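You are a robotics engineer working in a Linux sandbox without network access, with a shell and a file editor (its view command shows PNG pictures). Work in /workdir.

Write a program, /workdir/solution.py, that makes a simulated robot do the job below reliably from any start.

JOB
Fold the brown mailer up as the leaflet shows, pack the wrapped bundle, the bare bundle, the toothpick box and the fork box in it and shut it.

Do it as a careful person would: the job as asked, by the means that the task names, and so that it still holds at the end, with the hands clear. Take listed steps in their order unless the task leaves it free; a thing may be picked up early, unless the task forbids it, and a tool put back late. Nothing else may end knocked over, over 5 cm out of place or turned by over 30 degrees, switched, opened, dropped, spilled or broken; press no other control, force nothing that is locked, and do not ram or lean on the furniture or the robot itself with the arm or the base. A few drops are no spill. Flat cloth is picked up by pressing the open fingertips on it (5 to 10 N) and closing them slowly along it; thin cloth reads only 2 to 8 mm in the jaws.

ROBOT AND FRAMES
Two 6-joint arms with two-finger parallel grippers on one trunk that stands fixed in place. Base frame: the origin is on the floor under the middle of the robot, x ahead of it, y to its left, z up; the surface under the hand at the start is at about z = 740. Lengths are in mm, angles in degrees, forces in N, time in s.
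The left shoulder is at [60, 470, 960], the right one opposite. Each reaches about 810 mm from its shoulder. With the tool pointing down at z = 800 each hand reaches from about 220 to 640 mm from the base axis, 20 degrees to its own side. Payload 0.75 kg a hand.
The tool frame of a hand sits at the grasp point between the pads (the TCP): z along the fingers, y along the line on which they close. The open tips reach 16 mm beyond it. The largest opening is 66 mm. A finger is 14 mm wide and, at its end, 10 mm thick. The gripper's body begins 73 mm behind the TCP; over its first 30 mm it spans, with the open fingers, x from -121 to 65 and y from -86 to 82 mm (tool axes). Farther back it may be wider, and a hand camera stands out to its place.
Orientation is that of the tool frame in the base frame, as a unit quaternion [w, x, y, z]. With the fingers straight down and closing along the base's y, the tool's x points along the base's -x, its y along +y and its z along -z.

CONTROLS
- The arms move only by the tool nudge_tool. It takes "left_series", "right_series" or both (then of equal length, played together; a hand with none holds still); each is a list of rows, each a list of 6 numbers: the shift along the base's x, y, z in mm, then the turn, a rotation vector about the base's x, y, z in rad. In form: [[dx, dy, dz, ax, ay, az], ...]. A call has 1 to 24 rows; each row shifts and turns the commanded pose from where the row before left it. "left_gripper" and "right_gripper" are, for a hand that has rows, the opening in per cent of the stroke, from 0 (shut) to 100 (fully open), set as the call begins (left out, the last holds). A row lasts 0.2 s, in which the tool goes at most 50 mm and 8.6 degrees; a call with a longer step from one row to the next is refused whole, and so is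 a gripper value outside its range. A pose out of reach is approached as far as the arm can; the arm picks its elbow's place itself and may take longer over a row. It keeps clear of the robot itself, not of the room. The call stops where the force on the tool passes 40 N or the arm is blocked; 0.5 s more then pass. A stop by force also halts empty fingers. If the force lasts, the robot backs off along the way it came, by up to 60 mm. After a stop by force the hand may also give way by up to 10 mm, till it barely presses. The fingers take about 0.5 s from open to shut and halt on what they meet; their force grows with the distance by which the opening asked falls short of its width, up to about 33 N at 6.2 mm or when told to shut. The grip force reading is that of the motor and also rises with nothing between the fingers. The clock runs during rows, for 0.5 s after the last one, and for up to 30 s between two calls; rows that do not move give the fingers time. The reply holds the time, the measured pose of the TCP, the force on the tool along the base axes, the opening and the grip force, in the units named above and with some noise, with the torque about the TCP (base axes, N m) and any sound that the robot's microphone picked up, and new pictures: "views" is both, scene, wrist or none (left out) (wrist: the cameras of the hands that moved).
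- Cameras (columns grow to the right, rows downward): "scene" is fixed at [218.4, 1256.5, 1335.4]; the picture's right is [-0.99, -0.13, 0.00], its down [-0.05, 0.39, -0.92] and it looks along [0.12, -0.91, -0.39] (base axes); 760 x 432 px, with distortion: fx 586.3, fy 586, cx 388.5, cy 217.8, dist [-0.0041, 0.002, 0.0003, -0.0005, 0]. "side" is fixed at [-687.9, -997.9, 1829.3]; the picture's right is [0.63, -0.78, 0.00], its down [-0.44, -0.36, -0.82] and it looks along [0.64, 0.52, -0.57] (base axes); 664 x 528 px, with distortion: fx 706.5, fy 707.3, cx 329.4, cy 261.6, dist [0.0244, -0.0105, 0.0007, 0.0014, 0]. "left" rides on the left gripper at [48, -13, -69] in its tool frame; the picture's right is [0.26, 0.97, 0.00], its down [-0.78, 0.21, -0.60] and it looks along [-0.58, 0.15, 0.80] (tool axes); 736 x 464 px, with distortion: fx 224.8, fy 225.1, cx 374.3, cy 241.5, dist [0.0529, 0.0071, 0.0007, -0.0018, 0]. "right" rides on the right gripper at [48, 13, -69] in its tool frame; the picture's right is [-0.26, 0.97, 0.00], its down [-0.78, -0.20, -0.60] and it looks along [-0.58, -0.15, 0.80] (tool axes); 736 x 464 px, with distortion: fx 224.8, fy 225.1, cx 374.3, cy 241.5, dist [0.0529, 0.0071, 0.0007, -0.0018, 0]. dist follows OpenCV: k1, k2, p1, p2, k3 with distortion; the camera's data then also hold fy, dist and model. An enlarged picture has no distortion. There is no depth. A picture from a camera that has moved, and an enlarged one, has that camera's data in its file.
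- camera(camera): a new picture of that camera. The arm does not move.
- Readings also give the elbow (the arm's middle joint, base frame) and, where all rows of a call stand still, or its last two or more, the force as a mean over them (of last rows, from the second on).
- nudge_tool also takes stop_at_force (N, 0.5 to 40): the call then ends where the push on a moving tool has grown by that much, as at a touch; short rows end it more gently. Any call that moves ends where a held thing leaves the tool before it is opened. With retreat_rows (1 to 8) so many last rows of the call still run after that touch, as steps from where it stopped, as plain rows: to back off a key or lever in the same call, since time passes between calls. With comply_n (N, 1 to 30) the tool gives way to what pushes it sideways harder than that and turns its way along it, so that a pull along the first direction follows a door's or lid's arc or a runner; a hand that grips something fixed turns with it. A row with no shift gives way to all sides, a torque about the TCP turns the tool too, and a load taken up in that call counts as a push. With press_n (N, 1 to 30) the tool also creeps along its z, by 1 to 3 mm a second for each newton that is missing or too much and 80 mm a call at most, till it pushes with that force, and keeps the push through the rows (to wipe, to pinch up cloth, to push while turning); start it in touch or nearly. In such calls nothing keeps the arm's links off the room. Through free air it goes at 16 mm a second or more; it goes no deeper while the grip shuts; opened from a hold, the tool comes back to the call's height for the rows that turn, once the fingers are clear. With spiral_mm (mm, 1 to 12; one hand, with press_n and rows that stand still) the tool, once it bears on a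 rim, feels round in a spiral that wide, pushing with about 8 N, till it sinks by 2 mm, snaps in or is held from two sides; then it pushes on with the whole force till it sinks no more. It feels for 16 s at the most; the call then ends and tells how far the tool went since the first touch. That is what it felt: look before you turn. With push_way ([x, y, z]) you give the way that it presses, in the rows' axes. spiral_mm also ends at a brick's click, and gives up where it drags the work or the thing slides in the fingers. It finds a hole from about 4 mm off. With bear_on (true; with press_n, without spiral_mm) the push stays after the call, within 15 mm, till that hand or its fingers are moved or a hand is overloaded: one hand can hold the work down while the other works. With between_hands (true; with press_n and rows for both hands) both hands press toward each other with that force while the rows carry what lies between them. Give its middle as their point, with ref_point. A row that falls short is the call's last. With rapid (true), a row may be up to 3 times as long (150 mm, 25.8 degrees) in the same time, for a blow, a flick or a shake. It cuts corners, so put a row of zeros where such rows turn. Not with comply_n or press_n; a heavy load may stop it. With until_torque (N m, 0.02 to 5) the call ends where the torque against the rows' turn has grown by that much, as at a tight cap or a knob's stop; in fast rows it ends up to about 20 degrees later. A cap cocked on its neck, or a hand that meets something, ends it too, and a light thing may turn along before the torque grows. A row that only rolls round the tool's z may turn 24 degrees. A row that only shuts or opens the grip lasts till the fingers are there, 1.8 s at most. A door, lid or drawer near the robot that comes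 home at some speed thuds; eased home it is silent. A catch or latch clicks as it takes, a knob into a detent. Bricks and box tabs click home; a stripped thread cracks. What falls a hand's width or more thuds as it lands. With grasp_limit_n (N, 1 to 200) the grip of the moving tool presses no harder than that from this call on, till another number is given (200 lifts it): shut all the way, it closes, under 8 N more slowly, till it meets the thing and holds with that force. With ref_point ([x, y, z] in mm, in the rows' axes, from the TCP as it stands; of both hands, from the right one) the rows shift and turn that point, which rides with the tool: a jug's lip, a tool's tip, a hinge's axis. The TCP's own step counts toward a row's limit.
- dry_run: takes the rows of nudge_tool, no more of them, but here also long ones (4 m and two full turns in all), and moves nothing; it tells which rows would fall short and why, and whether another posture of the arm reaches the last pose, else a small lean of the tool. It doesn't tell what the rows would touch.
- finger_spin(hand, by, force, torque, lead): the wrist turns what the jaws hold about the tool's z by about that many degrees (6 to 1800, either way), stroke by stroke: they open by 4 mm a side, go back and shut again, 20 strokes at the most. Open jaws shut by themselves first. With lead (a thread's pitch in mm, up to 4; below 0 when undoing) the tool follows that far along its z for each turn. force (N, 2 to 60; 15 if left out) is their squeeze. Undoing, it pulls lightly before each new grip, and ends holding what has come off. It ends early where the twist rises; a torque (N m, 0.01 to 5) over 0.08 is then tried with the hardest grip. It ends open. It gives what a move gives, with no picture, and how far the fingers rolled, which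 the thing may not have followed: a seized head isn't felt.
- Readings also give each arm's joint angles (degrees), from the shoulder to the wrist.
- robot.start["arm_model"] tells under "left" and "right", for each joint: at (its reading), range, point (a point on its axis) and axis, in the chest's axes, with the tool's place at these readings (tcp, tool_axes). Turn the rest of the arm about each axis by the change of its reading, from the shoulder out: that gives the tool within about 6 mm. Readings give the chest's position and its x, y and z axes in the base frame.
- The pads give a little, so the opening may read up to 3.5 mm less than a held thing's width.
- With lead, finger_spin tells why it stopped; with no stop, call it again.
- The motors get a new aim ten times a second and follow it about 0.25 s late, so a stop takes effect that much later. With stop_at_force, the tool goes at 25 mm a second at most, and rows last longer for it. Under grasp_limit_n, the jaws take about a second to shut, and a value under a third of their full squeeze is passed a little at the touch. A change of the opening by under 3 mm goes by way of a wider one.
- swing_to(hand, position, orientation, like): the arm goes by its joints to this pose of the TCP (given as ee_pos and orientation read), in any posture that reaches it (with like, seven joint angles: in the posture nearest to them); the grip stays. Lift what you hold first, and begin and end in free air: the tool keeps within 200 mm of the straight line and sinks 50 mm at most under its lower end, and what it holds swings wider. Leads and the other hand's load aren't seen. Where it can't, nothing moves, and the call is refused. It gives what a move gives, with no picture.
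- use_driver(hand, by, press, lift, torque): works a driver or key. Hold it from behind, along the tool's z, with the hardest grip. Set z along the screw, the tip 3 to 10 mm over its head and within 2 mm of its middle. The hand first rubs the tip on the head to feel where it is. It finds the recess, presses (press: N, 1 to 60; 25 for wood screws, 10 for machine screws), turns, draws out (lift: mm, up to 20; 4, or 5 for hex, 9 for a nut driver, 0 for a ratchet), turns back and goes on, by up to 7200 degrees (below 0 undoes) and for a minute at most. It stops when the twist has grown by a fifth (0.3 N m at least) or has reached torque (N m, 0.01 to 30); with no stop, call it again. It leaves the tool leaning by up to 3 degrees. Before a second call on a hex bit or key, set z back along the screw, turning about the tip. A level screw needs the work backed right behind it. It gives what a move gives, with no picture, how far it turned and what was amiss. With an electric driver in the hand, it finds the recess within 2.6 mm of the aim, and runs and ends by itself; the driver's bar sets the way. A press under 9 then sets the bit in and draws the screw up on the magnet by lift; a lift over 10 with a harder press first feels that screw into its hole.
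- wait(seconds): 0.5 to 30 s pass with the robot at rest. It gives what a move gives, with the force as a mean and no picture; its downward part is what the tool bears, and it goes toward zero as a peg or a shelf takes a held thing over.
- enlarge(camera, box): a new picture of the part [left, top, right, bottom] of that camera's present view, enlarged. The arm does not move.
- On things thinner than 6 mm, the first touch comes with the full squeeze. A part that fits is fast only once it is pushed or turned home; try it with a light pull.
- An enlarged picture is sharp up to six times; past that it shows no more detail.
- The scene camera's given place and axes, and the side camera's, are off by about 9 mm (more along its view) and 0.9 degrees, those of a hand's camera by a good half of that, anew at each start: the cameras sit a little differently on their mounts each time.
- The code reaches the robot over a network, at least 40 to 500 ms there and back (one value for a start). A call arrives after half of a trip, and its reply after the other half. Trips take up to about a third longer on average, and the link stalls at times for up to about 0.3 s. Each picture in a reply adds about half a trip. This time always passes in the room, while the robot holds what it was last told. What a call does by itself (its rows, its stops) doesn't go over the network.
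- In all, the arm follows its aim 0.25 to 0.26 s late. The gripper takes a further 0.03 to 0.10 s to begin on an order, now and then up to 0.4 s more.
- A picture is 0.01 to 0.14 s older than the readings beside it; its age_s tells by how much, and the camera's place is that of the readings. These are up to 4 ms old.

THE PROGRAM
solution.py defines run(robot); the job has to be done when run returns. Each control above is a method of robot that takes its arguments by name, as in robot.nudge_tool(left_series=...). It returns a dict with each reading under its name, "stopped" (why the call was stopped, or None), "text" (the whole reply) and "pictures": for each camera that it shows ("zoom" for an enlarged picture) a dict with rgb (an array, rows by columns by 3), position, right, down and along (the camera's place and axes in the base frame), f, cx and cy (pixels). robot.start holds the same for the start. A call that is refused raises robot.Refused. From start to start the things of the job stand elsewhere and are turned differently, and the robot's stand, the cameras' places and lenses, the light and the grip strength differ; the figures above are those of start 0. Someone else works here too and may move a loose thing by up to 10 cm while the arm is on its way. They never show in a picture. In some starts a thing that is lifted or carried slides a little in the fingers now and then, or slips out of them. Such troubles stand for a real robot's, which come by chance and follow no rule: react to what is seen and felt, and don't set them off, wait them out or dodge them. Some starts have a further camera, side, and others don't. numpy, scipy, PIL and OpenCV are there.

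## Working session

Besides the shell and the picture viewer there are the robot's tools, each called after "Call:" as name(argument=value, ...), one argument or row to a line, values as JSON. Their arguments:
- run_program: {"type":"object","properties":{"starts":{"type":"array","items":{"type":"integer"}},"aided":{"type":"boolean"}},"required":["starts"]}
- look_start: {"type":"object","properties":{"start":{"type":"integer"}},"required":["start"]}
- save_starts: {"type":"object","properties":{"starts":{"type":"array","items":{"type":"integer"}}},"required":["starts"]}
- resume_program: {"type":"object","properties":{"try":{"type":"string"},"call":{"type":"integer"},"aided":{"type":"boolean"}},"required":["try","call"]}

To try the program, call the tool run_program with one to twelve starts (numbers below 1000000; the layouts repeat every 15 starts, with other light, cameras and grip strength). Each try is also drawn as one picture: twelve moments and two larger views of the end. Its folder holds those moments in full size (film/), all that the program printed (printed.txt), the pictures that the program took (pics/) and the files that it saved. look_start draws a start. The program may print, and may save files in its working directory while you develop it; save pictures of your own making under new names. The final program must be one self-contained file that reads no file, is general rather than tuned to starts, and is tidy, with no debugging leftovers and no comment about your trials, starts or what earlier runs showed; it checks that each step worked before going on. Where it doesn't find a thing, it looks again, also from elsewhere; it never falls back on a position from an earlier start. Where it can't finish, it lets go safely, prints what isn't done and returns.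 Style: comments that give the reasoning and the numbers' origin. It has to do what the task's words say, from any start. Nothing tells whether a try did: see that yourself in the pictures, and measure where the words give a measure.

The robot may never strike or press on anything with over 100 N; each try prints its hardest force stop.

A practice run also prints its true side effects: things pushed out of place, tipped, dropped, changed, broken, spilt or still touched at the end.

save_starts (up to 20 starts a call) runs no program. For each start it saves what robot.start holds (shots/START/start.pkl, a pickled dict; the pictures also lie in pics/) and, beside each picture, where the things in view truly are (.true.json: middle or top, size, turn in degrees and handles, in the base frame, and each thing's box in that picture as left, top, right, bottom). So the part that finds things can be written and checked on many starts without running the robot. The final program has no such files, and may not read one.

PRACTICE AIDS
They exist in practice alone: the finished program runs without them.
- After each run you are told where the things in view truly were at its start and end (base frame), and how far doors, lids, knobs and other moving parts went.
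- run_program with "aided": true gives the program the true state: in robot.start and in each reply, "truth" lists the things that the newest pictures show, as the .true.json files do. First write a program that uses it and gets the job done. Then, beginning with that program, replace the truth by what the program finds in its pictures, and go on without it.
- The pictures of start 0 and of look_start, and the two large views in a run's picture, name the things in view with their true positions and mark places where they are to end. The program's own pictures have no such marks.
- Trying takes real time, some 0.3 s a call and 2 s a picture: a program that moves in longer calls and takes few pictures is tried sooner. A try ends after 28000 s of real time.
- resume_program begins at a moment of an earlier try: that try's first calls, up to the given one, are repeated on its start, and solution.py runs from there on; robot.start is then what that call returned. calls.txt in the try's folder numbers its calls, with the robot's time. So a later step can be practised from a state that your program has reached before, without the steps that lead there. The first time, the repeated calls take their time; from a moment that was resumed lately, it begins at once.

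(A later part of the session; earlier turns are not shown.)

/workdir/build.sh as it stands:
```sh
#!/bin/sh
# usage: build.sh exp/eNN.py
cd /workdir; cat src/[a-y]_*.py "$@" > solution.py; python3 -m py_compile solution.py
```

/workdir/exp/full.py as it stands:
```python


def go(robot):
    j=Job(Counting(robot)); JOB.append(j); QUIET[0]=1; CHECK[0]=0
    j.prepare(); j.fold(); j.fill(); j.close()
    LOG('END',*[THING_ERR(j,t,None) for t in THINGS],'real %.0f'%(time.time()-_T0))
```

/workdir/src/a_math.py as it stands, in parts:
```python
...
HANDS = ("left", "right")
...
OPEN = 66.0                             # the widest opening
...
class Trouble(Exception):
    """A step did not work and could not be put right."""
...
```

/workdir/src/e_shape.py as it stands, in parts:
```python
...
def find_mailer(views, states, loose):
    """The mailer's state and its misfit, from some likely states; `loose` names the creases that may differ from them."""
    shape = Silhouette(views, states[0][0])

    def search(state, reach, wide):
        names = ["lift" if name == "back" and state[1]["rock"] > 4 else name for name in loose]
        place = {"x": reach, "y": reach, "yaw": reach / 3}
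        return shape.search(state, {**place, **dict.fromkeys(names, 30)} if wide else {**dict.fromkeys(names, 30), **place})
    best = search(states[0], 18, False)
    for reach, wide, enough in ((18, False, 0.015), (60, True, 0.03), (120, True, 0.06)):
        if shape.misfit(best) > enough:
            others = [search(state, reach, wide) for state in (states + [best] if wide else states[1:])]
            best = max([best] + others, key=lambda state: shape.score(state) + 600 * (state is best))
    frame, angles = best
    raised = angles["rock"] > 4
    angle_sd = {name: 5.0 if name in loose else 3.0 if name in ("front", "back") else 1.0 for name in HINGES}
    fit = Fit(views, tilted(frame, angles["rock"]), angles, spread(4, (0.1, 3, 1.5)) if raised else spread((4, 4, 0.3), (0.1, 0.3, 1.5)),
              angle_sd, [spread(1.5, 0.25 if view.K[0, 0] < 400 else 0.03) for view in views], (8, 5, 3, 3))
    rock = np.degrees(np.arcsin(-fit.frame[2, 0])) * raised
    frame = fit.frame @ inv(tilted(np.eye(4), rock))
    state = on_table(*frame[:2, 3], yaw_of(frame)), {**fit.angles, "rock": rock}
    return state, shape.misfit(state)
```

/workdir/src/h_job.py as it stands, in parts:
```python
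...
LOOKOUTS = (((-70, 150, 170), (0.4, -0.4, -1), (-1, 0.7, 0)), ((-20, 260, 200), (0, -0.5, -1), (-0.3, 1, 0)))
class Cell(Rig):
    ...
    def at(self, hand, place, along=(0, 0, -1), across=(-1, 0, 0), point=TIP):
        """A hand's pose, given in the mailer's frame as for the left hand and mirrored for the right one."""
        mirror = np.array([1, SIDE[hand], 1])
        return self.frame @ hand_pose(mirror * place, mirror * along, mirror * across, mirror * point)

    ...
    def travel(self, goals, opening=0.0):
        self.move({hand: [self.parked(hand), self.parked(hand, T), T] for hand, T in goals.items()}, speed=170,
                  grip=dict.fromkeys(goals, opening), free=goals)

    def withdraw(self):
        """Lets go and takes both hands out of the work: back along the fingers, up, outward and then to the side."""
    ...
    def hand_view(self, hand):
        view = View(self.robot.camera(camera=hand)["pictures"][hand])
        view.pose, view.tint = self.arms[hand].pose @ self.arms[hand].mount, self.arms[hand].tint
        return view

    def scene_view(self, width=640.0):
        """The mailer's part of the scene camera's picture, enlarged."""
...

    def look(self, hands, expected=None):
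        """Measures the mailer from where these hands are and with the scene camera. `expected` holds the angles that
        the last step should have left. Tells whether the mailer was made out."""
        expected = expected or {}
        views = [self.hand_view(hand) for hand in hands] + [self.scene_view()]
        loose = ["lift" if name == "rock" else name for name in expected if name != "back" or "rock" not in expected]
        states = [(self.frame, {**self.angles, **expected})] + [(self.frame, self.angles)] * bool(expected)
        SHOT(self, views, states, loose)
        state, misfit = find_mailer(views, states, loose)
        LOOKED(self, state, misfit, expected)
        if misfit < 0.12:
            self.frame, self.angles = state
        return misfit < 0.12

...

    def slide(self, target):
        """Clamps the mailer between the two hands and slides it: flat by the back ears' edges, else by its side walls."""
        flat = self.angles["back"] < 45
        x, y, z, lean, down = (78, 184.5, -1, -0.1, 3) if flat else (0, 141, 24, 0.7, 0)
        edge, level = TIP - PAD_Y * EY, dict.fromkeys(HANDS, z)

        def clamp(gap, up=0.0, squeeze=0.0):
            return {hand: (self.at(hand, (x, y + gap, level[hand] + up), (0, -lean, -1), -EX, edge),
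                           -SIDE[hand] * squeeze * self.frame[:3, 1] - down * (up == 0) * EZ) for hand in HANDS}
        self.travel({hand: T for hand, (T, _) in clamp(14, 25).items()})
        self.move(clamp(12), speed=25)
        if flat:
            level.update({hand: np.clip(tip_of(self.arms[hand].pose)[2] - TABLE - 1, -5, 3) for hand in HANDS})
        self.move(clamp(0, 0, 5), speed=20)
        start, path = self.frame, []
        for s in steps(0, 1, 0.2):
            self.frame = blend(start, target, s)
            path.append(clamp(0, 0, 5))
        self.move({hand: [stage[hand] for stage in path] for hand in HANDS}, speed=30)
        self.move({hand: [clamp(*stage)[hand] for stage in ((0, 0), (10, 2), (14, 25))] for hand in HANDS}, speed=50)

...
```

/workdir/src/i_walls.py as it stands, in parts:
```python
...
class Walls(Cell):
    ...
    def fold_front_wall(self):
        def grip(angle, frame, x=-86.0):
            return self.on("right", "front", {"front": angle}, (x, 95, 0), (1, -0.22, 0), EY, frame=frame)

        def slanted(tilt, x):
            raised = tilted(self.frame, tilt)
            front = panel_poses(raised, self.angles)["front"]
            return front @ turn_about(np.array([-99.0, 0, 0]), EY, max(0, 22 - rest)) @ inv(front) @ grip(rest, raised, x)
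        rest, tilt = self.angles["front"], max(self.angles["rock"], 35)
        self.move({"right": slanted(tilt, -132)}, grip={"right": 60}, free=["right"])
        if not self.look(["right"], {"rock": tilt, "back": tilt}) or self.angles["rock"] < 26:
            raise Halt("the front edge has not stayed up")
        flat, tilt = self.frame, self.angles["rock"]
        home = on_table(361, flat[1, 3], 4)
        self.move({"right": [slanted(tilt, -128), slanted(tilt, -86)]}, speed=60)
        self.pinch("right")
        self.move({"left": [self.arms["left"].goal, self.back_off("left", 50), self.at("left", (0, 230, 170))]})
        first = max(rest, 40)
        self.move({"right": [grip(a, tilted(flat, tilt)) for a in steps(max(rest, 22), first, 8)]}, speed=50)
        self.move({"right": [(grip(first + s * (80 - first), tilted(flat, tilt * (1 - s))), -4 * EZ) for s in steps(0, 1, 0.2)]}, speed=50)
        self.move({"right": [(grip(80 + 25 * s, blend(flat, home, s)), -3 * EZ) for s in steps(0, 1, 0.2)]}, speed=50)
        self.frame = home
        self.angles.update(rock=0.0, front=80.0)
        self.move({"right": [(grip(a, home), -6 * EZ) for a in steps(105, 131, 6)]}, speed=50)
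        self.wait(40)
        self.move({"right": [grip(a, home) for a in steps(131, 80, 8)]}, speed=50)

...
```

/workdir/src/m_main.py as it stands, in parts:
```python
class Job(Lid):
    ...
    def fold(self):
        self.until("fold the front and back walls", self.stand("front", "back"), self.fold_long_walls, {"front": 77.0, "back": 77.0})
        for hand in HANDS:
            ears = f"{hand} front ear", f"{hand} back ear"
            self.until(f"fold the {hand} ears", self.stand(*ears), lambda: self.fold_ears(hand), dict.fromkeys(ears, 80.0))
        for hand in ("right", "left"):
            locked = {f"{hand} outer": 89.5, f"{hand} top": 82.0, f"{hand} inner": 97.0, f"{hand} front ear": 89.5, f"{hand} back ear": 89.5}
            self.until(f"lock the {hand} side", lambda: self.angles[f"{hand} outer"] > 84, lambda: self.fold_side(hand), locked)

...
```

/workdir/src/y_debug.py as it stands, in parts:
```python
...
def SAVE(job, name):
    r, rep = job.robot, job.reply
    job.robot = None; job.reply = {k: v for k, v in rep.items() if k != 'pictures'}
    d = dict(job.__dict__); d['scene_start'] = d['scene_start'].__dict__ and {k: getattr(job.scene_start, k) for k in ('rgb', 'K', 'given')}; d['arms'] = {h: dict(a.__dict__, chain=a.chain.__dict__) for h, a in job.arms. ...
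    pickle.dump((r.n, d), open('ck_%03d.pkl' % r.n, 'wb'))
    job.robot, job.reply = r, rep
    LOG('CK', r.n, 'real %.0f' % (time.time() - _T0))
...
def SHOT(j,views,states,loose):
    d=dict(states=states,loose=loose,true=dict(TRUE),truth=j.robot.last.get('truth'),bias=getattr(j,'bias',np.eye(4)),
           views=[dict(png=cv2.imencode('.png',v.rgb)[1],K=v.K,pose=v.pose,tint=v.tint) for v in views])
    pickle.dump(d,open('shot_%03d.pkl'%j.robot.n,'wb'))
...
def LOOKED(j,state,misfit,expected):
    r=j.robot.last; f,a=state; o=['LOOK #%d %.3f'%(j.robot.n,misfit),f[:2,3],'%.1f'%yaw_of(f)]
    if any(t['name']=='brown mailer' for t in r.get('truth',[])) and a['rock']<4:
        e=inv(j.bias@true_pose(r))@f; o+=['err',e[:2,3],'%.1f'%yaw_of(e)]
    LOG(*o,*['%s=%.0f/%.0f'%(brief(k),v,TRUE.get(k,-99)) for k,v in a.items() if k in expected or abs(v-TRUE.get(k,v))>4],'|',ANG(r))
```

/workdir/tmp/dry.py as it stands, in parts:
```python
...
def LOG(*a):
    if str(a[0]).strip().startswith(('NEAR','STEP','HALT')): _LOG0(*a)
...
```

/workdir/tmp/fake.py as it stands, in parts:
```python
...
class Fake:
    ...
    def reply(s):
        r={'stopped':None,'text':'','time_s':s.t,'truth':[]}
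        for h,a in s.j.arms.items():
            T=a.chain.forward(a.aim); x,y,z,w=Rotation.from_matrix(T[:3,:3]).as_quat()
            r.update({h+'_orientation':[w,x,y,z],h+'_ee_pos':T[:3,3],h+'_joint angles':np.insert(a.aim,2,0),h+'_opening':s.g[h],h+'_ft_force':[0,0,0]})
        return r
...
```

```bash
cd /workdir; python3 - <<'E'
s=open('src/h_job.py').read()
a=s.index("    def look("); b=s.index("    def slide(")
s=s[:a]+'''    def look(self, hands, expected=None, mishaps=()):
        """Measures the mailer from where these hands are and with the scene camera. `expected` holds the angles that
        the last step should have left, `mishaps` those that it may have left. Tells whether the mailer was made out."""
        views = [self.hand_view(hand) for hand in hands] + [self.scene_view()]
        states = [(self.frame, {**self.angles, **angles}) for angles in ([expected, {}, *mishaps] if expected else [{}])]
        loose = [name for name in expected or () if name != "rock"]
        SHOT(self, views, states, loose)
        state, misfit = find_mailer(views, states, loose)
        LOOKED(self, state, misfit, expected or {})
        if misfit < 0.09:
            self.frame, self.angles = state
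        return misfit < 0.09

    def inspect(self, expected=None, mishaps=()):
        for lookout in LOOKOUTS:
            self.travel({hand: self.at(hand, *lookout) for hand in HANDS}, OPEN)
            if self.look(HANDS, expected, mishaps):
                return
        raise Trouble("the mailer is not as expected, and its shape cannot be made out")

    def until(self, what, done, action, expected=None, mishaps=(), tries=3):
        """Repeats a step, with a look after each try, till it has worked."""
        for _ in range(tries):
            if done():
                return
            LOG("STEP", what, "t=%.0f" % self.reply["time_s"])
            try:
                action()
            except Halt as halt:
                LOG("HALT", halt)
                self.withdraw()
            self.inspect(expected, mishaps)
            SAVE(self, what.replace(" ", "_"))
        if not done():
            raise Trouble(f"could not {what}")

'''+s[b:]
open('src/h_job.py','w').write(s)
s=open('src/m_main.py').read()
s=s.replace('''self.fold_long_walls, {"front": 77.0, "back": 77.0})''','''self.fold_long_walls,
                   {"front": 77.0, "back": 77.0, "rock": 0.0},
                   [dict(front=f, back=b, rock=r) for f, b, r in ((1, 32, 32), (66, 30, 30), (1, 1, 0), (77, 45, 0))])''')
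open('src/m_main.py','w').write(s)
s=open('src/e_shape.py').read()
s=s.replace('3.0 if name in ("front", "back") else 1.0','3.0 if name in ("front", "back") and angles[name] > 10 else 1.0')
open('src/e_shape.py','w').write(s)
s=open('src/i_walls.py').read()
s=s.replace('''        flat, tilt = self.frame, self.angles["rock"]''','''        flat, rest, tilt = self.frame, self.angles["front"], self.angles["rock"]''')
open('src/i_walls.py','w').write(s)
E
cat tmp/dry.py | head -50; time python3 tmp/dry.py 4 2>&1 | tail -20
```

```text
# whole job with an ideal robot: clearance warnings for a start frame
exec(open('/workdir/tmp/fake.py').read())
def THING_ERR(*a): return ''
def ANG(*a): return ''
def BIAS(*a): pass
_LOG0=LOG
def LOG(*a):
    if str(a[0]).strip().startswith(('NEAR','STEP','HALT')): _LOG0(*a)
def look(s,hands,expected=None):
    s.angles.update(expected or {})
    if 'left outer' in (expected or {}): s.angles.update(front=84,back=84)
    return True
Job.look=look; Job.hand_view=lambda s,h:None; Job.in_jaws=lambda s,h,t,held:held
Job.pinch=lambda s,h:s.set_grip(h,2)
lay=int(sys.argv[1]); st=pickle.load(open('/workdir/shots/%d/start.pkl'%lay,'rb'))
tr={t['name']:t for f in glob.glob('/workdir/shots/%d/pics/*.true.json'%lay) for t in (lambda d:d if isinstance(d,list) else d['things'])(json.load(open(f)))}
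def place_of(th):
    t=tr[th.name]; return pose(rot(EZ,t['yaw']+(90 if t['size'][1]>t['size'][0] else 0)),t['centre'])
def find_thing(thing,view,level,guess=None): return (guess if guess is not None else place_of(thing)),0.9
class R: start=st
j=Job(R); j.robot=Fake(j); m=tr['brown mailer']; j.frame=on_table(*m['centre'][:2],(m['yaw']+180)%180-90)
og=Job.set_grip
def sg(s,h,mm):
    og(s,h,mm)
    if mm==0 and s.__dict__.get('w'): s.robot.g[h]=s.arms[h].opening=s.w-1.5
Job.set_grip=sg
op=Job.pick
def pk(s,h,th,T): s.w=th.size[1]; r=op(s,h,th,T); s.w=0; return r
Job.pick=pk
ow=Job.wait
def wt(s,t): ow(s,t); s.clicks=2 if sys._getframe(1).f_code.co_name=='shut_side' and sys._getframe(1).f_locals['lean']<-15 else 0
Job.wait=wt
CHECK[0]=0; j.move({h:j.at(h,*LOOKOUTS[0]) for h in HANDS}); CHECK[0]=1
y=j.frame[1,3]; j.line_up(on_table(383,y+np.clip(30-y,-10,10),0)); j.fold(); j.fill(); j.close(); print('calls',j.robot.n,'time',j.robot.t)
STEP line up the mailer t=3
Traceback (most recent call last):
  File "/workdir/tmp/dry.py", line 34, in <module>
    y=j.frame[1,3]; j.line_up(on_table(383,y+np.clip(30-y,-10,10),0)); j.fold(); j.fill(); j.close(); print('calls',j.robot.n,'time',j.robot.t)
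                    ~~~~~~~~~^^^^^^^^^^^^^^^^^^^^^^^^^^^^^^^^^^^^^^^^
  File "/workdir/src/h_job.py", line 136, in line_up
    self.until("line up the mailer", there, lambda: self.slide(target))
    ~~~~~~~~~~^^^^^^^^^^^^^^^^^^^^^^^^^^^^^^^^^^^^^^^^^^^^^^^^^^^^^^^^^
  File "/workdir/src/h_job.py", line 106, in until
    self.inspect(expected, mishaps)
    ~~~~~~~~~~~~^^^^^^^^^^^^^^^^^^^
  File "/workdir/src/h_job.py", line 91, in inspect
    if self.look(HANDS, expected, mishaps):
       ~~~~~~~~~^^^^^^^^^^^^^^^^^^^^^^^^^^
TypeError: look() takes from 2 to 3 positional arguments but 4 were given
real	0m5.523s
user	0m5.537s
sys	0m0.189s
```

```bash
cd /workdir; sed -i 's/def look(s,hands,expected=None):/def look(s,hands,expected=None,mishaps=()):/' tmp/dry.py; (python3 tmp/dry.py 6 2>&1 | grep -v STEP | cut -c1-200| tail -12) & (python3 tmp/dry.py 10 2>&1 | grep -v STEP | cut -c1-200| tail -12); wait; ./build.sh exp/full.py
```

```text
  NEAR fold_long_walls:fold_back_wall:119 #36 L d405/table 23@4/5
  NEAR <lambda>:fold_ears:36 #68 L rail/table 24@4/5
  NEAR <lambda>:fold_ears:36 #88 R rail/table 25@4/5
  NEAR pack:put:81 #184 L rail/front 5@9/10
  NEAR <lambda>:slide:129 #235 L d405/left wing 0@0/10
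  NEAR shut:set_backstop:69 #282 R d405/table 22@8/9
  NEAR shut:close_lid:117 #302 L cube/tuck 2@9/10
  NEAR shut:close_lid:117 #303 L cube/tuck 0@2/6
  NEAR shut:close_lid:117 #304 L rail/tuck 0@5/7; L cube/tuck 0@0/7
  NEAR shut:close_lid:117 #305 L rail/tuck 0@0/7; L cube/tuck 0@0/7
  NEAR shut:close_lid:129 #308 R d405/table 22@0/15
calls 311 time 1182.9999999999989
  NEAR fold_long_walls:fold_back_wall:115 #34 L d405/table 23@37/38
  NEAR fold_long_walls:fold_back_wall:119 #36 L d405/table 23@0/5
  NEAR <lambda>:fold_ears:36 #67 L rail/table 24@4/5
  NEAR <lambda>:fold_ears:36 #87 R rail/table 25@4/5
  NEAR pack:put:81 #183 L rail/front 5@10/11
  NEAR shut:set_backstop:69 #280 R d405/table 22@8/9
  NEAR shut:close_lid:117 #300 L cube/tuck 2@9/10
  NEAR shut:close_lid:117 #301 L cube/tuck 0@2/6
  NEAR shut:close_lid:117 #302 L rail/tuck 0@5/7; L cube/tuck 0@0/7
  NEAR shut:close_lid:117 #303 L rail/tuck 0@0/7; L cube/tuck 0@0/7
  NEAR shut:close_lid:129 #306 R d405/table 22@0/15
calls 309 time 1179.1999999999987
```

Call:
run_program(
  starts=[205,202,201,207],
  aided=true,
)

```text
start 205: the program ran to its end; ended at 851 s after 283 calls; force stops 0; side effects: none; picture: runs/077_start205/film.png
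truly, at the start (base frame, mm): brown mailer middle [389.0, 60.0, 741.0], turned -104.0 degrees; wrapped bundle middle [438.0, 356.0, 750.0], turned -86.0 degrees; brown mailer inside top [393.0, 59.0, 743.0], turned -104.0 degrees; bare bundle middle [535.0, -312.0, 750.0], turned -96.0 degrees; toothpick box middle [331.0, 457.0, 750.0], turned -25.0 degrees; fork box middle [341.0, -411.0, 750.0], turned 4.0 degrees; brown mailer right wall top middle [343.0, -132.0, 741.0], turned to 0.0 degrees (shut 90.0, open 0.0); brown mailer right outer wall middle [350.0, -101.0, 741.0], turned to 0.0 degrees (shut 90.0, open 0.0); brown mailer right inner wall middle [335.0, -162.0, 741.0], turned to 0.0 degrees (shut 90.0, open 0.0); brown mailer right front ear middle [271.0, -74.0, 741.0], turned to -0.0 degrees (shut 90.0, open 0.0); brown mailer right back ear middle [432.0, -113.0, 741.0], turned to 0.0 degrees (shut 90.0, open 0.0); brown mailer left front ear middle [345.0, 234.0, 741.0], turned to -0.0 degrees (shut 90.0, open 0.0); brown mailer front wall middle [307.0, 80.0, 741.0], turned to -0.0 degrees (shut 90.0, open 0.0); brown mailer right lid wing middle [517.0, -122.0, 741.0], turned to 0.0 degrees (shut 90.0, open 0.0); brown mailer left outer wall middle [428.0, 222.0, 741.0], turned to 0.0 degrees (shut 90.0, open 0.0); brown mailer left wall top middle [435.0, 253.0, 741.0], turned to 0.0 degrees (shut 90.0, open 0.0)
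truly, at the end (base frame, mm): brown mailer middle [366.0, 62.0, 741.0], turned -84.0 degrees; wrapped bundle middle [438.0, 356.0, 750.0], turned -86.0 degrees; brown mailer inside top [370.0, 62.0, 743.0], turned -84.0 degrees; bare bundle middle [535.0, -312.0, 750.0], turned -96.0 degrees; toothpick box middle [331.0, 457.0, 750.0], turned -25.0 degrees; fork box middle [341.0, -411.0, 750.0], turned 4.0 degrees; brown mailer left front ear middle [311.0, 195.0, 775.0], turned to 78.9 degrees (shut 90.0, open 0.0); brown mailer right front ear middle [341.0, -80.0, 775.0], turned to 80.1 degrees (shut 90.0, open 0.0); brown mailer left lid wing middle [440.0, 217.0, 848.0], turned to 0.1 degrees (shut 90.0, open 0.0); brown mailer right lid wing middle [471.0, -75.0, 848.0], turned to 0.1 degrees (shut 90.0, open 0.0); brown mailer left back ear middle [392.0, 203.0, 775.0], turned to 80.1 degrees (shut 90.0, open 0.0); brown mailer right back ear middle [422.0, -70.0, 775.0], turned to 82.3 degrees (shut 90.0, open 0.0); brown mailer left outer wall middle [348.0, 227.0, 742.0], turned to 0.3 degrees (shut 90.0, open 0.0); brown mailer left wall top middle [345.0, 258.0, 742.0], turned to -0.1 degrees (shut 90.0, open 0.0); brown mailer right outer wall middle [384.0, -104.0, 742.0], turned to 0.0 degrees (shut 90.0, open 0.0); brown mailer right wall top middle [387.0, -135.0, 742.0], turned to 3.4 degrees (shut 90.0, open 0.0)
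truly, parts that move: brown mailer right wall top turns from 90 (shut) to 0 (open) degrees: 0 at the start, 0 to 14.5 on the way, 3.4 at the end; brown mailer right outer wall turns from 90 (shut) to 0 (open) degrees: 0 at the start, 0 to 11 on the way, 0 at the end; brown mailer right inner wall turns from 90 (shut) to 0 (open) degrees: 0 at the start, 0 to 14.8 on the way, 4.4 at the end; brown mailer right front ear turns from 90 (shut) to 0 (open) degrees: -0 at the start, -0 to 135.7 on the way, 80.1 at the end; brown mailer right back ear turns from 90 (shut) to 0 (open) degrees: 0 at the start, -0.1 to 139.4 on the way, 82.3 at the end; brown mailer left front ear turns from 90 (shut) to 0 (open) degrees: -0 at the start, -0 to 133.9 on the way, 78.9 at the end; brown mailer front wall turns from 90 (shut) to 0 (open) degrees: -0 at the start, -0 to 130.8 on the way, 72.8 at the end; brown mailer right lid wing turns from 90 (shut) to 0 (open) degrees: 0 at the start, 0 to 0.2 on the way, 0.1 at the end

start 202: the program ran to its end; ended at 938 s after 329 calls; force stops 0; side effects: none; picture: runs/077_start202/film.png
truly, at the start (base frame, mm): brown mailer middle [409.0, 1.0, 741.0], turned -89.0 degrees; wrapped bundle middle [488.0, 278.0, 750.0], turned -105.0 degrees; brown mailer inside top [413.0, 1.0, 743.0], turned -89.0 degrees; bare bundle middle [414.0, -310.0, 750.0], turned -84.0 degrees; toothpick box middle [399.0, 434.0, 750.0], turned -28.0 degrees; fork box middle [407.0, -387.0, 750.0], turned 22.0 degrees; brown mailer left outer wall middle [408.0, 167.0, 741.0], turned to 0.0 degrees (shut 90.0, open 0.0); brown mailer left wall top middle [407.0, 199.0, 741.0], turned to 0.0 degrees (shut 90.0, open 0.0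); brown mailer left front ear middle [325.0, 158.0, 741.0], turned to -0.0 degrees (shut 90.0, open 0.0); brown mailer left back ear middle [490.0, 160.0, 741.0], turned to 0.0 degrees (shut 90.0, open 0.0); brown mailer left inner wall middle [407.0, 230.0, 741.0], turned to 0.0 degrees (shut 90.0, open 0.0); brown mailer front wall middle [325.0, 0.0, 741.0], turned to -0.0 degrees (shut 90.0, open 0.0); brown mailer back wall middle [493.0, 2.0, 741.0], turned to -0.0 degrees (shut 90.0, open 0.0); brown mailer right wall top middle [411.0, -197.0, 741.0], turned to 0.0 degrees (shut 90.0, open 0.0); brown mailer right front ear middle [328.0, -158.0, 741.0], turned to -0.0 degrees (shut 90.0, open 0.0); brown mailer right outer wall middle [411.0, -165.0, 741.0], turned to 0.0 degrees (shut 90.0, open 0.0)
truly, at the end (base frame, mm): brown mailer middle [371.0, 12.0, 741.0], turned -82.0 degrees; wrapped bundle middle [497.0, 243.0, 750.0], turned -112.0 degrees; brown mailer inside top [375.0, 12.0, 743.0], turned -82.0 degrees; bare bundle middle [414.0, -310.0, 750.0], turned -84.0 degrees; toothpick box middle [399.0, 434.0, 750.0], turned -28.0 degrees; fork box middle [407.0, -387.0, 750.0], turned 22.0 degrees; brown mailer left front ear middle [311.0, 143.0, 774.0], turned to 78.3 degrees (shut 90.0, open 0.0); brown mailer right front ear middle [351.0, -131.0, 774.0], turned to 80.2 degrees (shut 90.0, open 0.0); brown mailer left lid wing middle [438.0, 170.0, 848.0], turned to 0.2 degrees (shut 90.0, open 0.0); brown mailer right lid wing middle [480.0, -121.0, 848.0], turned to 0.1 degrees (shut 90.0, open 0.0); brown mailer left back ear middle [392.0, 155.0, 775.0], turned to 78.9 degrees (shut 90.0, open 0.0); brown mailer right back ear middle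 [431.0, -118.0, 775.0], turned to 81.7 degrees (shut 90.0, open 0.0); brown mailer left outer wall middle [347.0, 176.0, 742.0], turned to 0.2 degrees (shut 90.0, open 0.0); brown mailer left wall top middle [342.0, 207.0, 742.0], turned to -0.1 degrees (shut 90.0, open 0.0); brown mailer right outer wall middle [395.0, -153.0, 742.0], turned to 0.2 degrees (shut 90.0, open 0.0); brown mailer right wall top middle [399.0, -184.0, 742.0], turned to 1.5 degrees (shut 90.0, open 0.0)
truly, parts that move: brown mailer left outer wall turns from 90 (shut) to 0 (open) degrees: 0 at the start, 0 to 0.7 on the way, 0.2 at the end; brown mailer left wall top turns from 90 (shut) to 0 (open) degrees: 0 at the start, -0.1 to 0 on the way, -0.1 at the end; brown mailer left front ear turns from 90 (shut) to 0 (open) degrees: -0 at the start, -0 to 132.8 on the way, 78.3 at the end; brown mailer left back ear turns from 90 (shut) to 0 (open) degrees: 0 at the start, -1.3 to 134 on the way, 78.9 at the end; brown mailer left inner wall turns from 90 (shut) to 0 (open) degrees: 0 at the start, -0.1 to 0 on the way, -0.1 at the end; brown mailer front wall turns from 90 (shut) to 0 (open) degrees: -0 at the start, -0 to 131.1 on the way, 73.3 at the end; brown mailer back wall turns from 90 (shut) to 0 (open) degrees: -0 at the start, -0 to 84.4 on the way, 72.3 at the end; brown mailer right wall top turns from 90 (shut) to 0 (open) degrees: 0 at the start, 0 to 13.2 on the way, 1.5 at the end

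start 201: the program ran to its end; ended at 1490 s after 511 calls; force stops 0; side effects: none; picture: runs/077_start201/film.png
truly, at the start (base frame, mm): brown mailer middle [370.0, -15.0, 741.0], turned -79.0 degrees; wrapped bundle middle [433.0, 307.0, 750.0], turned -77.0 degrees; brown mailer inside top [374.0, -14.0, 743.0], turned -79.0 degrees; bare bundle middle [471.0, -327.0, 750.0], turned -90.0 degrees; toothpick box middle [322.0, 421.0, 750.0], turned 29.0 degrees; fork box middle [468.0, -399.0, 750.0], turned -18.0 degrees; brown mailer right outer wall middle [403.0, -178.0, 741.0], turned to 0.0 degrees (shut 90.0, open 0.0); brown mailer right wall top middle [409.0, -209.0, 741.0], turned to 0.0 degrees (shut 90.0, open 0.0); brown mailer right front ear middle [321.0, -187.0, 741.0], turned to -0.0 degrees (shut 90.0, open 0.0); brown mailer right back ear middle [483.0, -154.0, 741.0], turned to 0.0 degrees (shut 90.0, open 0.0); brown mailer right inner wall middle [416.0, -240.0, 741.0], turned to 0.0 degrees (shut 90.0, open 0.0); brown mailer front wall middle [288.0, -32.0, 741.0], turned to -0.0 degrees (shut 90.0, open 0.0); brown mailer back wall middle [453.0, 2.0, 741.0], turned to -0.0 degrees (shut 90.0, open 0.0); brown mailer right lid wing middle [563.0, -126.0, 741.0], turned to 0.0 degrees (shut 90.0, open 0.0); brown mailer left outer wall middle [337.0, 148.0, 741.0], turned to 0.0 degrees (shut 90.0, open 0.0); brown mailer left wall top middle [331.0, 179.0, 741.0], turned to 0.0 degrees (shut 90.0, open 0.0)
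truly, at the end (base frame, mm): brown mailer middle [361.0, 41.0, 741.0], turned -88.0 degrees; wrapped bundle middle [397.0, 40.0, 753.0], turned -179.0 degrees; brown mailer inside top [365.0, 41.0, 743.0], turned -88.0 degrees; bare bundle middle [359.0, 36.0, 753.0], turned 1.0 degrees; toothpick box middle [374.0, 101.0, 773.0], turned -89.0 degrees; fork box middle [377.0, -5.0, 773.0], turned 91.0 degrees; brown mailer left wall top middle [357.0, 175.0, 799.0], turned to 86.9 degrees (shut 90.0, open 0.0); brown mailer right wall top middle [366.0, -93.0, 799.0], turned to 78.5 degrees (shut 90.0, open 0.0); brown mailer left front ear middle [323.0, 174.0, 771.0], turned to 89.4 degrees (shut 90.0, open 0.0); brown mailer right front ear middle [332.0, -94.0, 771.0], turned to 89.5 degrees (shut 90.0, open 0.0); brown mailer left lid wing middle [360.0, 167.0, 775.0], turned to 88.9 degrees (shut 90.0, open 0.0); brown mailer left outer wall middle [357.0, 178.0, 770.0], turned to 89.5 degrees (shut 90.0, open 0.0); brown mailer left inner wall middle [357.0, 171.0, 771.0], turned to 92.3 degrees (shut 90.0, open 0.0); brown mailer right lid wing middle [369.0, -85.0, 775.0], turned to 88.9 degrees (shut 90.0, open 0.0); brown mailer right inner wall middle [366.0, -89.0, 772.0], turned to 100.7 degrees (shut 90.0, open 0.0); brown mailer right outer wall middle [366.0, -96.0, 770.0], turned to 89.6 degrees (shut 90.0, open 0.0)
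truly, parts that move: brown mailer right outer wall turns from 90 (shut) to 0 (open) degrees: 0 at the start, 0 to 90.4 on the way, 89.6 at the end; brown mailer right wall top turns from 90 (shut) to 0 (open) degrees: 0 at the start, 0 to 81.3 on the way, 78.5 at the end; brown mailer right front ear turns from 90 (shut) to 0 (open) degrees: -0 at the start, -0.1 to 132.2 on the way, 89.5 at the end; brown mailer right back ear turns from 90 (shut) to 0 (open) degrees: 0 at the start, -0.4 to 137.6 on the way, 89.5 at the end; brown mailer right inner wall turns from 90 (shut) to 0 (open) degrees: 0 at the start, 0 to 110.9 on the way, 100.7 at the end; brown mailer front wall turns from 90 (shut) to 0 (open) degrees: -0 at the start, -0 to 130.9 on the way, 83.8 at the end; brown mailer back wall turns from 90 (shut) to 0 (open) degrees: -0 at the start, -0 to 91.3 on the way, 88.8 at the end; brown mailer right lid wing turns from 90 (shut) to 0 (open) degrees: 0 at the start, 0 to 147.6 on the way, 88.9 at the end

start 207: the program ran to its end; ended at 1678 s after 531 calls; force stops 0; side effects: none; picture: runs/077_start207/film.png
truly, at the start (base frame, mm): brown mailer middle [355.0, 32.0, 741.0], turned -105.0 degrees; wrapped bundle middle [401.0, 352.0, 750.0], turned -95.0 degrees; brown mailer inside top [358.0, 31.0, 743.0], turned -105.0 degrees; bare bundle middle [521.0, -320.0, 750.0], turned -86.0 degrees; toothpick box middle [345.0, 469.0, 750.0], turned -34.0 degrees; fork box middle [434.0, -434.0, 750.0], turned -26.0 degrees; brown mailer left outer wall middle [398.0, 192.0, 741.0], turned to 0.0 degrees (shut 90.0, open 0.0); brown mailer left wall top middle [407.0, 223.0, 741.0], turned to 0.0 degrees (shut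 90.0, open 0.0); brown mailer left front ear middle [317.0, 207.0, 741.0], turned to -0.0 degrees (shut 90.0, open 0.0); brown mailer left inner wall middle [415.0, 253.0, 741.0], turned to 0.0 degrees (shut 90.0, open 0.0); brown mailer left back ear middle [476.0, 163.0, 741.0], turned to 0.0 degrees (shut 90.0, open 0.0); brown mailer front wall middle [274.0, 54.0, 741.0], turned to -0.0 degrees (shut 90.0, open 0.0); brown mailer back wall middle [436.0, 10.0, 741.0], turned to -0.0 degrees (shut 90.0, open 0.0); brown mailer left lid wing middle [555.0, 130.0, 741.0], turned to 0.0 degrees (shut 90.0, open 0.0); brown mailer right outer wall middle [311.0, -128.0, 741.0], turned to 0.0 degrees (shut 90.0, open 0.0); brown mailer right wall top middle [303.0, -159.0, 741.0], turned to 0.0 degrees (shut 90.0, open 0.0)
truly, at the end (base frame, mm): brown mailer middle [369.0, 37.0, 741.0], turned -87.0 degrees; wrapped bundle middle [402.0, 40.0, 753.0], turned -176.0 degrees; brown mailer inside top [373.0, 37.0, 743.0], turned -87.0 degrees; bare bundle middle [368.0, 33.0, 753.0], turned 4.0 degrees; toothpick box middle [380.0, 97.0, 773.0], turned -85.0 degrees; fork box middle [386.0, -8.0, 773.0], turned 95.0 degrees; brown mailer left wall top middle [362.0, 171.0, 799.0], turned to 87.3 degrees (shut 90.0, open 0.0); brown mailer right wall top middle [377.0, -97.0, 799.0], turned to 77.9 degrees (shut 90.0, open 0.0); brown mailer left front ear middle [327.0, 169.0, 771.0], turned to 89.4 degrees (shut 90.0, open 0.0); brown mailer right front ear middle [343.0, -99.0, 771.0], turned to 89.5 degrees (shut 90.0, open 0.0); brown mailer left lid wing middle [363.0, 163.0, 775.0], turned to 88.9 degrees (shut 90.0, open 0.0); brown mailer left outer wall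 middle [361.0, 174.0, 770.0], turned to 89.5 degrees (shut 90.0, open 0.0); brown mailer left inner wall middle [362.0, 167.0, 771.0], turned to 92.0 degrees (shut 90.0, open 0.0); brown mailer right lid wing middle [377.0, -89.0, 775.0], turned to 88.9 degrees (shut 90.0, open 0.0); brown mailer right inner wall middle [377.0, -93.0, 772.0], turned to 101.2 degrees (shut 90.0, open 0.0); brown mailer right outer wall middle [377.0, -100.0, 770.0], turned to 89.6 degrees (shut 90.0, open 0.0)
truly, parts that move: brown mailer left outer wall turns from 90 (shut) to 0 (open) degrees: 0 at the start, 0 to 90.4 on the way, 89.5 at the end; brown mailer left wall top turns from 90 (shut) to 0 (open) degrees: 0 at the start, -0.1 to 93.2 on the way, 87.3 at the end; brown mailer left front ear turns from 90 (shut) to 0 (open) degrees: -0 at the start, -0 to 131.3 on the way, 89.4 at the end; brown mailer left inner wall turns from 90 (shut) to 0 (open) degrees: 0 at the start, -0.1 to 109.1 on the way, 92 at the end; brown mailer left back ear turns from 90 (shut) to 0 (open) degrees: 0 at the start, 0 to 131.7 on the way, 89.5 at the end; brown mailer front wall turns from 90 (shut) to 0 (open) degrees: -0 at the start, -0 to 130.4 on the way, 83.7 at the end; brown mailer back wall turns from 90 (shut) to 0 (open) degrees: -0 at the start, -0 to 91.3 on the way, 91 at the end; brown mailer left lid wing turns from 90 (shut) to 0 (open) degrees: 0 at the start, 0 to 146.1 on the way, 88.9 at the end
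```

```bash
cd /workdir; for s in 205 202; do echo == $s; grep -v '^CK' runs/077_start$s/log.txt | cut -c1-200; done
```

```text
== 205
survey 11 [1.0 0.7 1.5 2.1 1.5 1.5 1.3 1.4 1.7 1.8 2.7] [391.5 63.0] -13.37 [-0.2 -0.1 0.1 -0.6 -0.1 0.9] [-0.9 0.2 -0.3 2.6 -0.3 0.2] [-3.6 1.1 4.2 -0.5 0.3 0.5]
bias [2.5 2.7] 0.19
STEP line up the mailer t=28
LOOK #28 0.002 [382.0 57.2] -0.6 err [0.4 -0.5] 0.0 | | 379,55,742/-1/0
STEP fold the front and back walls t=50
lift 0.19 0.20 -0.73 front=5 back=15 lid=1 | 382,56,758/-1/16
LOOK #48 0.012 [383.4 59.7] -0.8 back=34/33 rock=34/-99 | front=1 back=33 | 389,56,772/-1/33
pinch 2.80 front=25 back=29 | 386,56,769/-1/29
LOOK #63 0.038 [361.5 61.2] 4.1 err [0.4 0.6] -0.0 front=77/77 back=28/31 | front=77 back=31 | 359,58,744/4/2
pinch 2.00 lid=0 | 359,58,745/4/3
back=86 lid=7 tuck=-5 | 361,56,741/2/0
LOOK #88 0.013 [367.0 58.6] 4.1 err [1.1 -0.1] -0.0 front=75/77 back=78/78 rock=0/-99 | Louter=1 back=78 lid=1 tuck=-1 | 363,56,741/4/0
STEP fold the left ears t=305
left front Lfront_ear=132 front=79 back=77 | 364,57,741/4/0
left back Lfront_ear=79 front=73 Lback_ear=134 back=81
LOOK #113 0.013 [367.5 59.5] 4.2 err [1.4 0.8] 0.0 Lfront_ear=79/79 Lback_ear=78/80 | Lback_ear=80 back=73 | 364,56,741/4/0
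STEP fold the right ears t=386
right front Rfront_ear=135 front=79
right back Rfront_ear=80 Rback_ear=138 front=73 back=80 | 364,57,741/4/0
LOOK #138 0.013 [366.7 59.9] 4.2 err [0.8 -0.8] 0.0 Rfront_ear=79/80 Rback_ear=80/83 | Rback_ear=83 back=72 | 363,58,741/4/0
STEP lock the right side t=472
lift -0.61 -4.85 6.30 Rtop=14 Router=11 Rinner=14 | 365,56,741/4/0
lift -1.50 -4.62 6.37 Router=10 | 365,57,741/4/0
lift -1.11 -3.78 5.90 Router=10
lift -1.21 -3.67 6.60 Rinner=14 | 366,58,741/5/0
HALT an edge keeps slipping off the fingers
LOOK #186 0.015 [369.1 60.0] 4.8 err [0.6 0.3] -0.1 Rfront_ear=79/80 Rback_ear=80/82 Router=1/0 Rtop=2/3 Rinner=3/4 | Rtop=3 Router=0 Rinner=4 | 366,57,741/5/0
STEP lock the right side t=595
lift -0.81 -3.46 6.24 Rtop=13 Router=10 Rinner=14 | 366,58,741/5/0
lift -1.20 -2.93 6.76 | 366,59,741/5/0
lift -1.17 -2.58 8.05 
lift -1.32 -2.01 7.51 | 366,60,741/5/0
HALT an edge keeps slipping off the fingers
LOOK #234 0.015 [369.4 63.1] 5.5 err [1.0 0.4] -0.0 Rfront_ear=79/80 Rback_ear=80/82 Router=0/0 Rtop=3/3 Rinner=3/4 | Rtop=3 Router=0 Rinner=4
STEP lock the right side t=720
lift -1.47 -4.09 8.10 Rtop=14 Router=11 Rinner=15 | 366,60,741/6/0
lift -1.22 -3.72 7.48 | 366,61,741/6/0
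lift -1.23 -3.38 7.47 | 366,62,741/6/0
lift -1.12 -2.81 7.85 
HALT an edge keeps slipping off the fingers
LOOK #282 0.015 [369.8 64.2] 6.3 err [1.3 -0.2] -0.1 Rfront_ear=79/80 Rback_ear=80/82 Router=0/0 Rtop=4/3 Rinner=3/4 | Rtop=3 Router=0 Rinner=4
TROUBLE could not lock the right side
SNAP 1 trouble  L [-0.9 1.4 -1.6] op65.9 R [-0.4 0.7 1.1] op64.0
== 202
survey 11 [1.2 0.5 1.2 0.8 1.5 1.7 1.8 1.3 1.0 1.0 0.9] [418.0 3.9] 0.70 [-0.7 0.2 -0.3 0.5 -1.0 2.4] [-1.2 -0.2 -0.0 4.0 -2.5 0.8] [7.2 7.8 -1.1 -0.2 -0.2 -0.4]
bias [8.8 3.1] 0.18
STEP line up the mailer t=25
LOOK #28 0.003 [384.4 14.1] 0.2 err [-0.0 -0.1] -0.1 | | 376,11,742/0/0
STEP fold the front and back walls t=46
lift -0.06 0.44 15.09 | 375,11,742/0/0
lift 0.44 14.95 14.77 
LOOK #56 0.002 [383.3 16.0] 0.3 err [-0.1 1.4] -0.1 back=0/-0 rock=0/-99 | | 375,12,742/0/0
HALT the front edge has not stayed up
LOOK #65 0.002 [383.8 14.6] 0.3 err [0.4 -0.2] -0.1 front=-1/-0 back=1/-0 rock=0/-99 | 
STEP fold the front and back walls t=154
lift 0.34 0.24 14.98 | 373,12,742/0/0
lift -0.75 -1.53 -1.62 front=5 back=14 lid=2 | 377,12,758/1/15
LOOK #93 0.006 [384.9 16.6] 0.8 back=33/32 rock=33/-99 | front=1 back=32 | 384,12,772/1/32
pinch 3.60 front=23 back=28 lid=1 | 382,12,768/1/28
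LOOK #108 0.030 [359.1 15.6] 4.7 err [-0.1 -0.2] 0.4 front=80/79 back=28/30 | front=79 back=30 | 350,13,744/4/1
  MOVED wrapped bundle t=327 [488.0 278.0 750.0] -105.00 -> [495.0 242.0 750.0] -111.00 0 hands [560.6 180.5 843.8] [305.5 -82.4 771.8]
pinch 2.00 lid=0 tuck=-1 | 350,13,745/4/2
front=78 back=84 lid=7 tuck=-6 | 357,11,741/3/0
LOOK #134 0.003 [374.5 12.8] 5.2 err [0.7 0.1] 0.0 front=76/78 back=79/78 rock=0/-99 | Lback_ear=-1 back=78 Rback_ear=-1 lid=1 tuck=-1 | 365,10,741/5/0
STEP fold the left ears t=425
left front Lfront_ear=131 front=80
left back Lfront_ear=79 Lback_ear=131 front=74 back=83
LOOK #159 0.004 [373.8 11.5] 5.3 err [1.0 -0.3] 0.1 Lfront_ear=79/79 Lback_ear=78/79 | Lback_ear=79 back=75 | 364,9,741/5/0
STEP fold the right ears t=502
right front front=79 Rfront_ear=135 | 365,7,741/5/0
right back front=73 back=81 Rfront_ear=80 Rback_ear=136
LOOK #184 0.004 [374.3 10.6] 5.3 err [0.5 0.3] 0.1 Rfront_ear=79/80 Rback_ear=80/82 | back=72 Rback_ear=82
STEP lock the right side t=580
lift -0.17 -2.90 5.78 Rtop=13 Router=7 Rinner=19 | 365,8,741/5/0
lift -0.58 -3.30 6.58 Rtop=12 Router=10 Rinner=17 | 366,8,741/6/0
lift -0.68 -3.10 6.59 Router=9 | 366,9,741/6/0
lift -0.60 -3.41 7.21 Rinner=18 | 367,9,741/6/0
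HALT an edge keeps slipping off the fingers
LOOK #232 0.006 [375.4 11.5] 6.0 err [0.2 -0.2] -0.2 Rfront_ear=80/80 Rback_ear=79/82 Router=1/0 Rtop=3/1 Rinner=3/6 | Rtop=1 Router=0 Rinner=6 | 366,9,741/6/0
STEP lock the right side t=698
lift -0.16 -4.47 6.45 Rtop=12 Router=10 Rinner=18 | 368,8,741/6/0
lift -0.66 -4.38 6.96 | 368,8,741/7/0
lift -0.55 -3.89 6.57 | 369,9,741/7/0
lift -0.58 -3.88 6.81 
HALT an edge keeps slipping off the fingers
LOOK #280 0.006 [378.0 11.9] 7.1 err [0.5 -0.1] 0.0 Rfront_ear=80/80 Rback_ear=79/82 Router=1/0 Rtop=4/1 Rinner=4/6 | Rtop=1 Router=0 Rinner=6
STEP lock the right side t=816
lift -0.52 -3.39 7.32 Rtop=12 Router=9 Rinner=18 | 370,10,741/7/0
lift 0.14 -2.91 7.31 Rtop=11 Router=11 Rinner=16 | 370,10,741/8/0
lift 0.72 -3.13 7.11 | 371,11,741/8/0
lift 1.49 -2.56 7.51 
HALT an edge keeps slipping off the fingers
LOOK #328 0.007 [380.0 14.4] 8.4 err [0.1 -0.6] -0.1 Rfront_ear=80/80 Rback_ear=79/82 Router=1/0 Rtop=3/2 Rinner=4/7 | Rtop=2 Router=0 Rinner=7 | 371,12,741/8/0
TROUBLE could not lock the right side
SNAP 1 trouble  L [1.4 3.1 -3.3] op66.0 R [0.1 0.0 -0.9] op63.6
```

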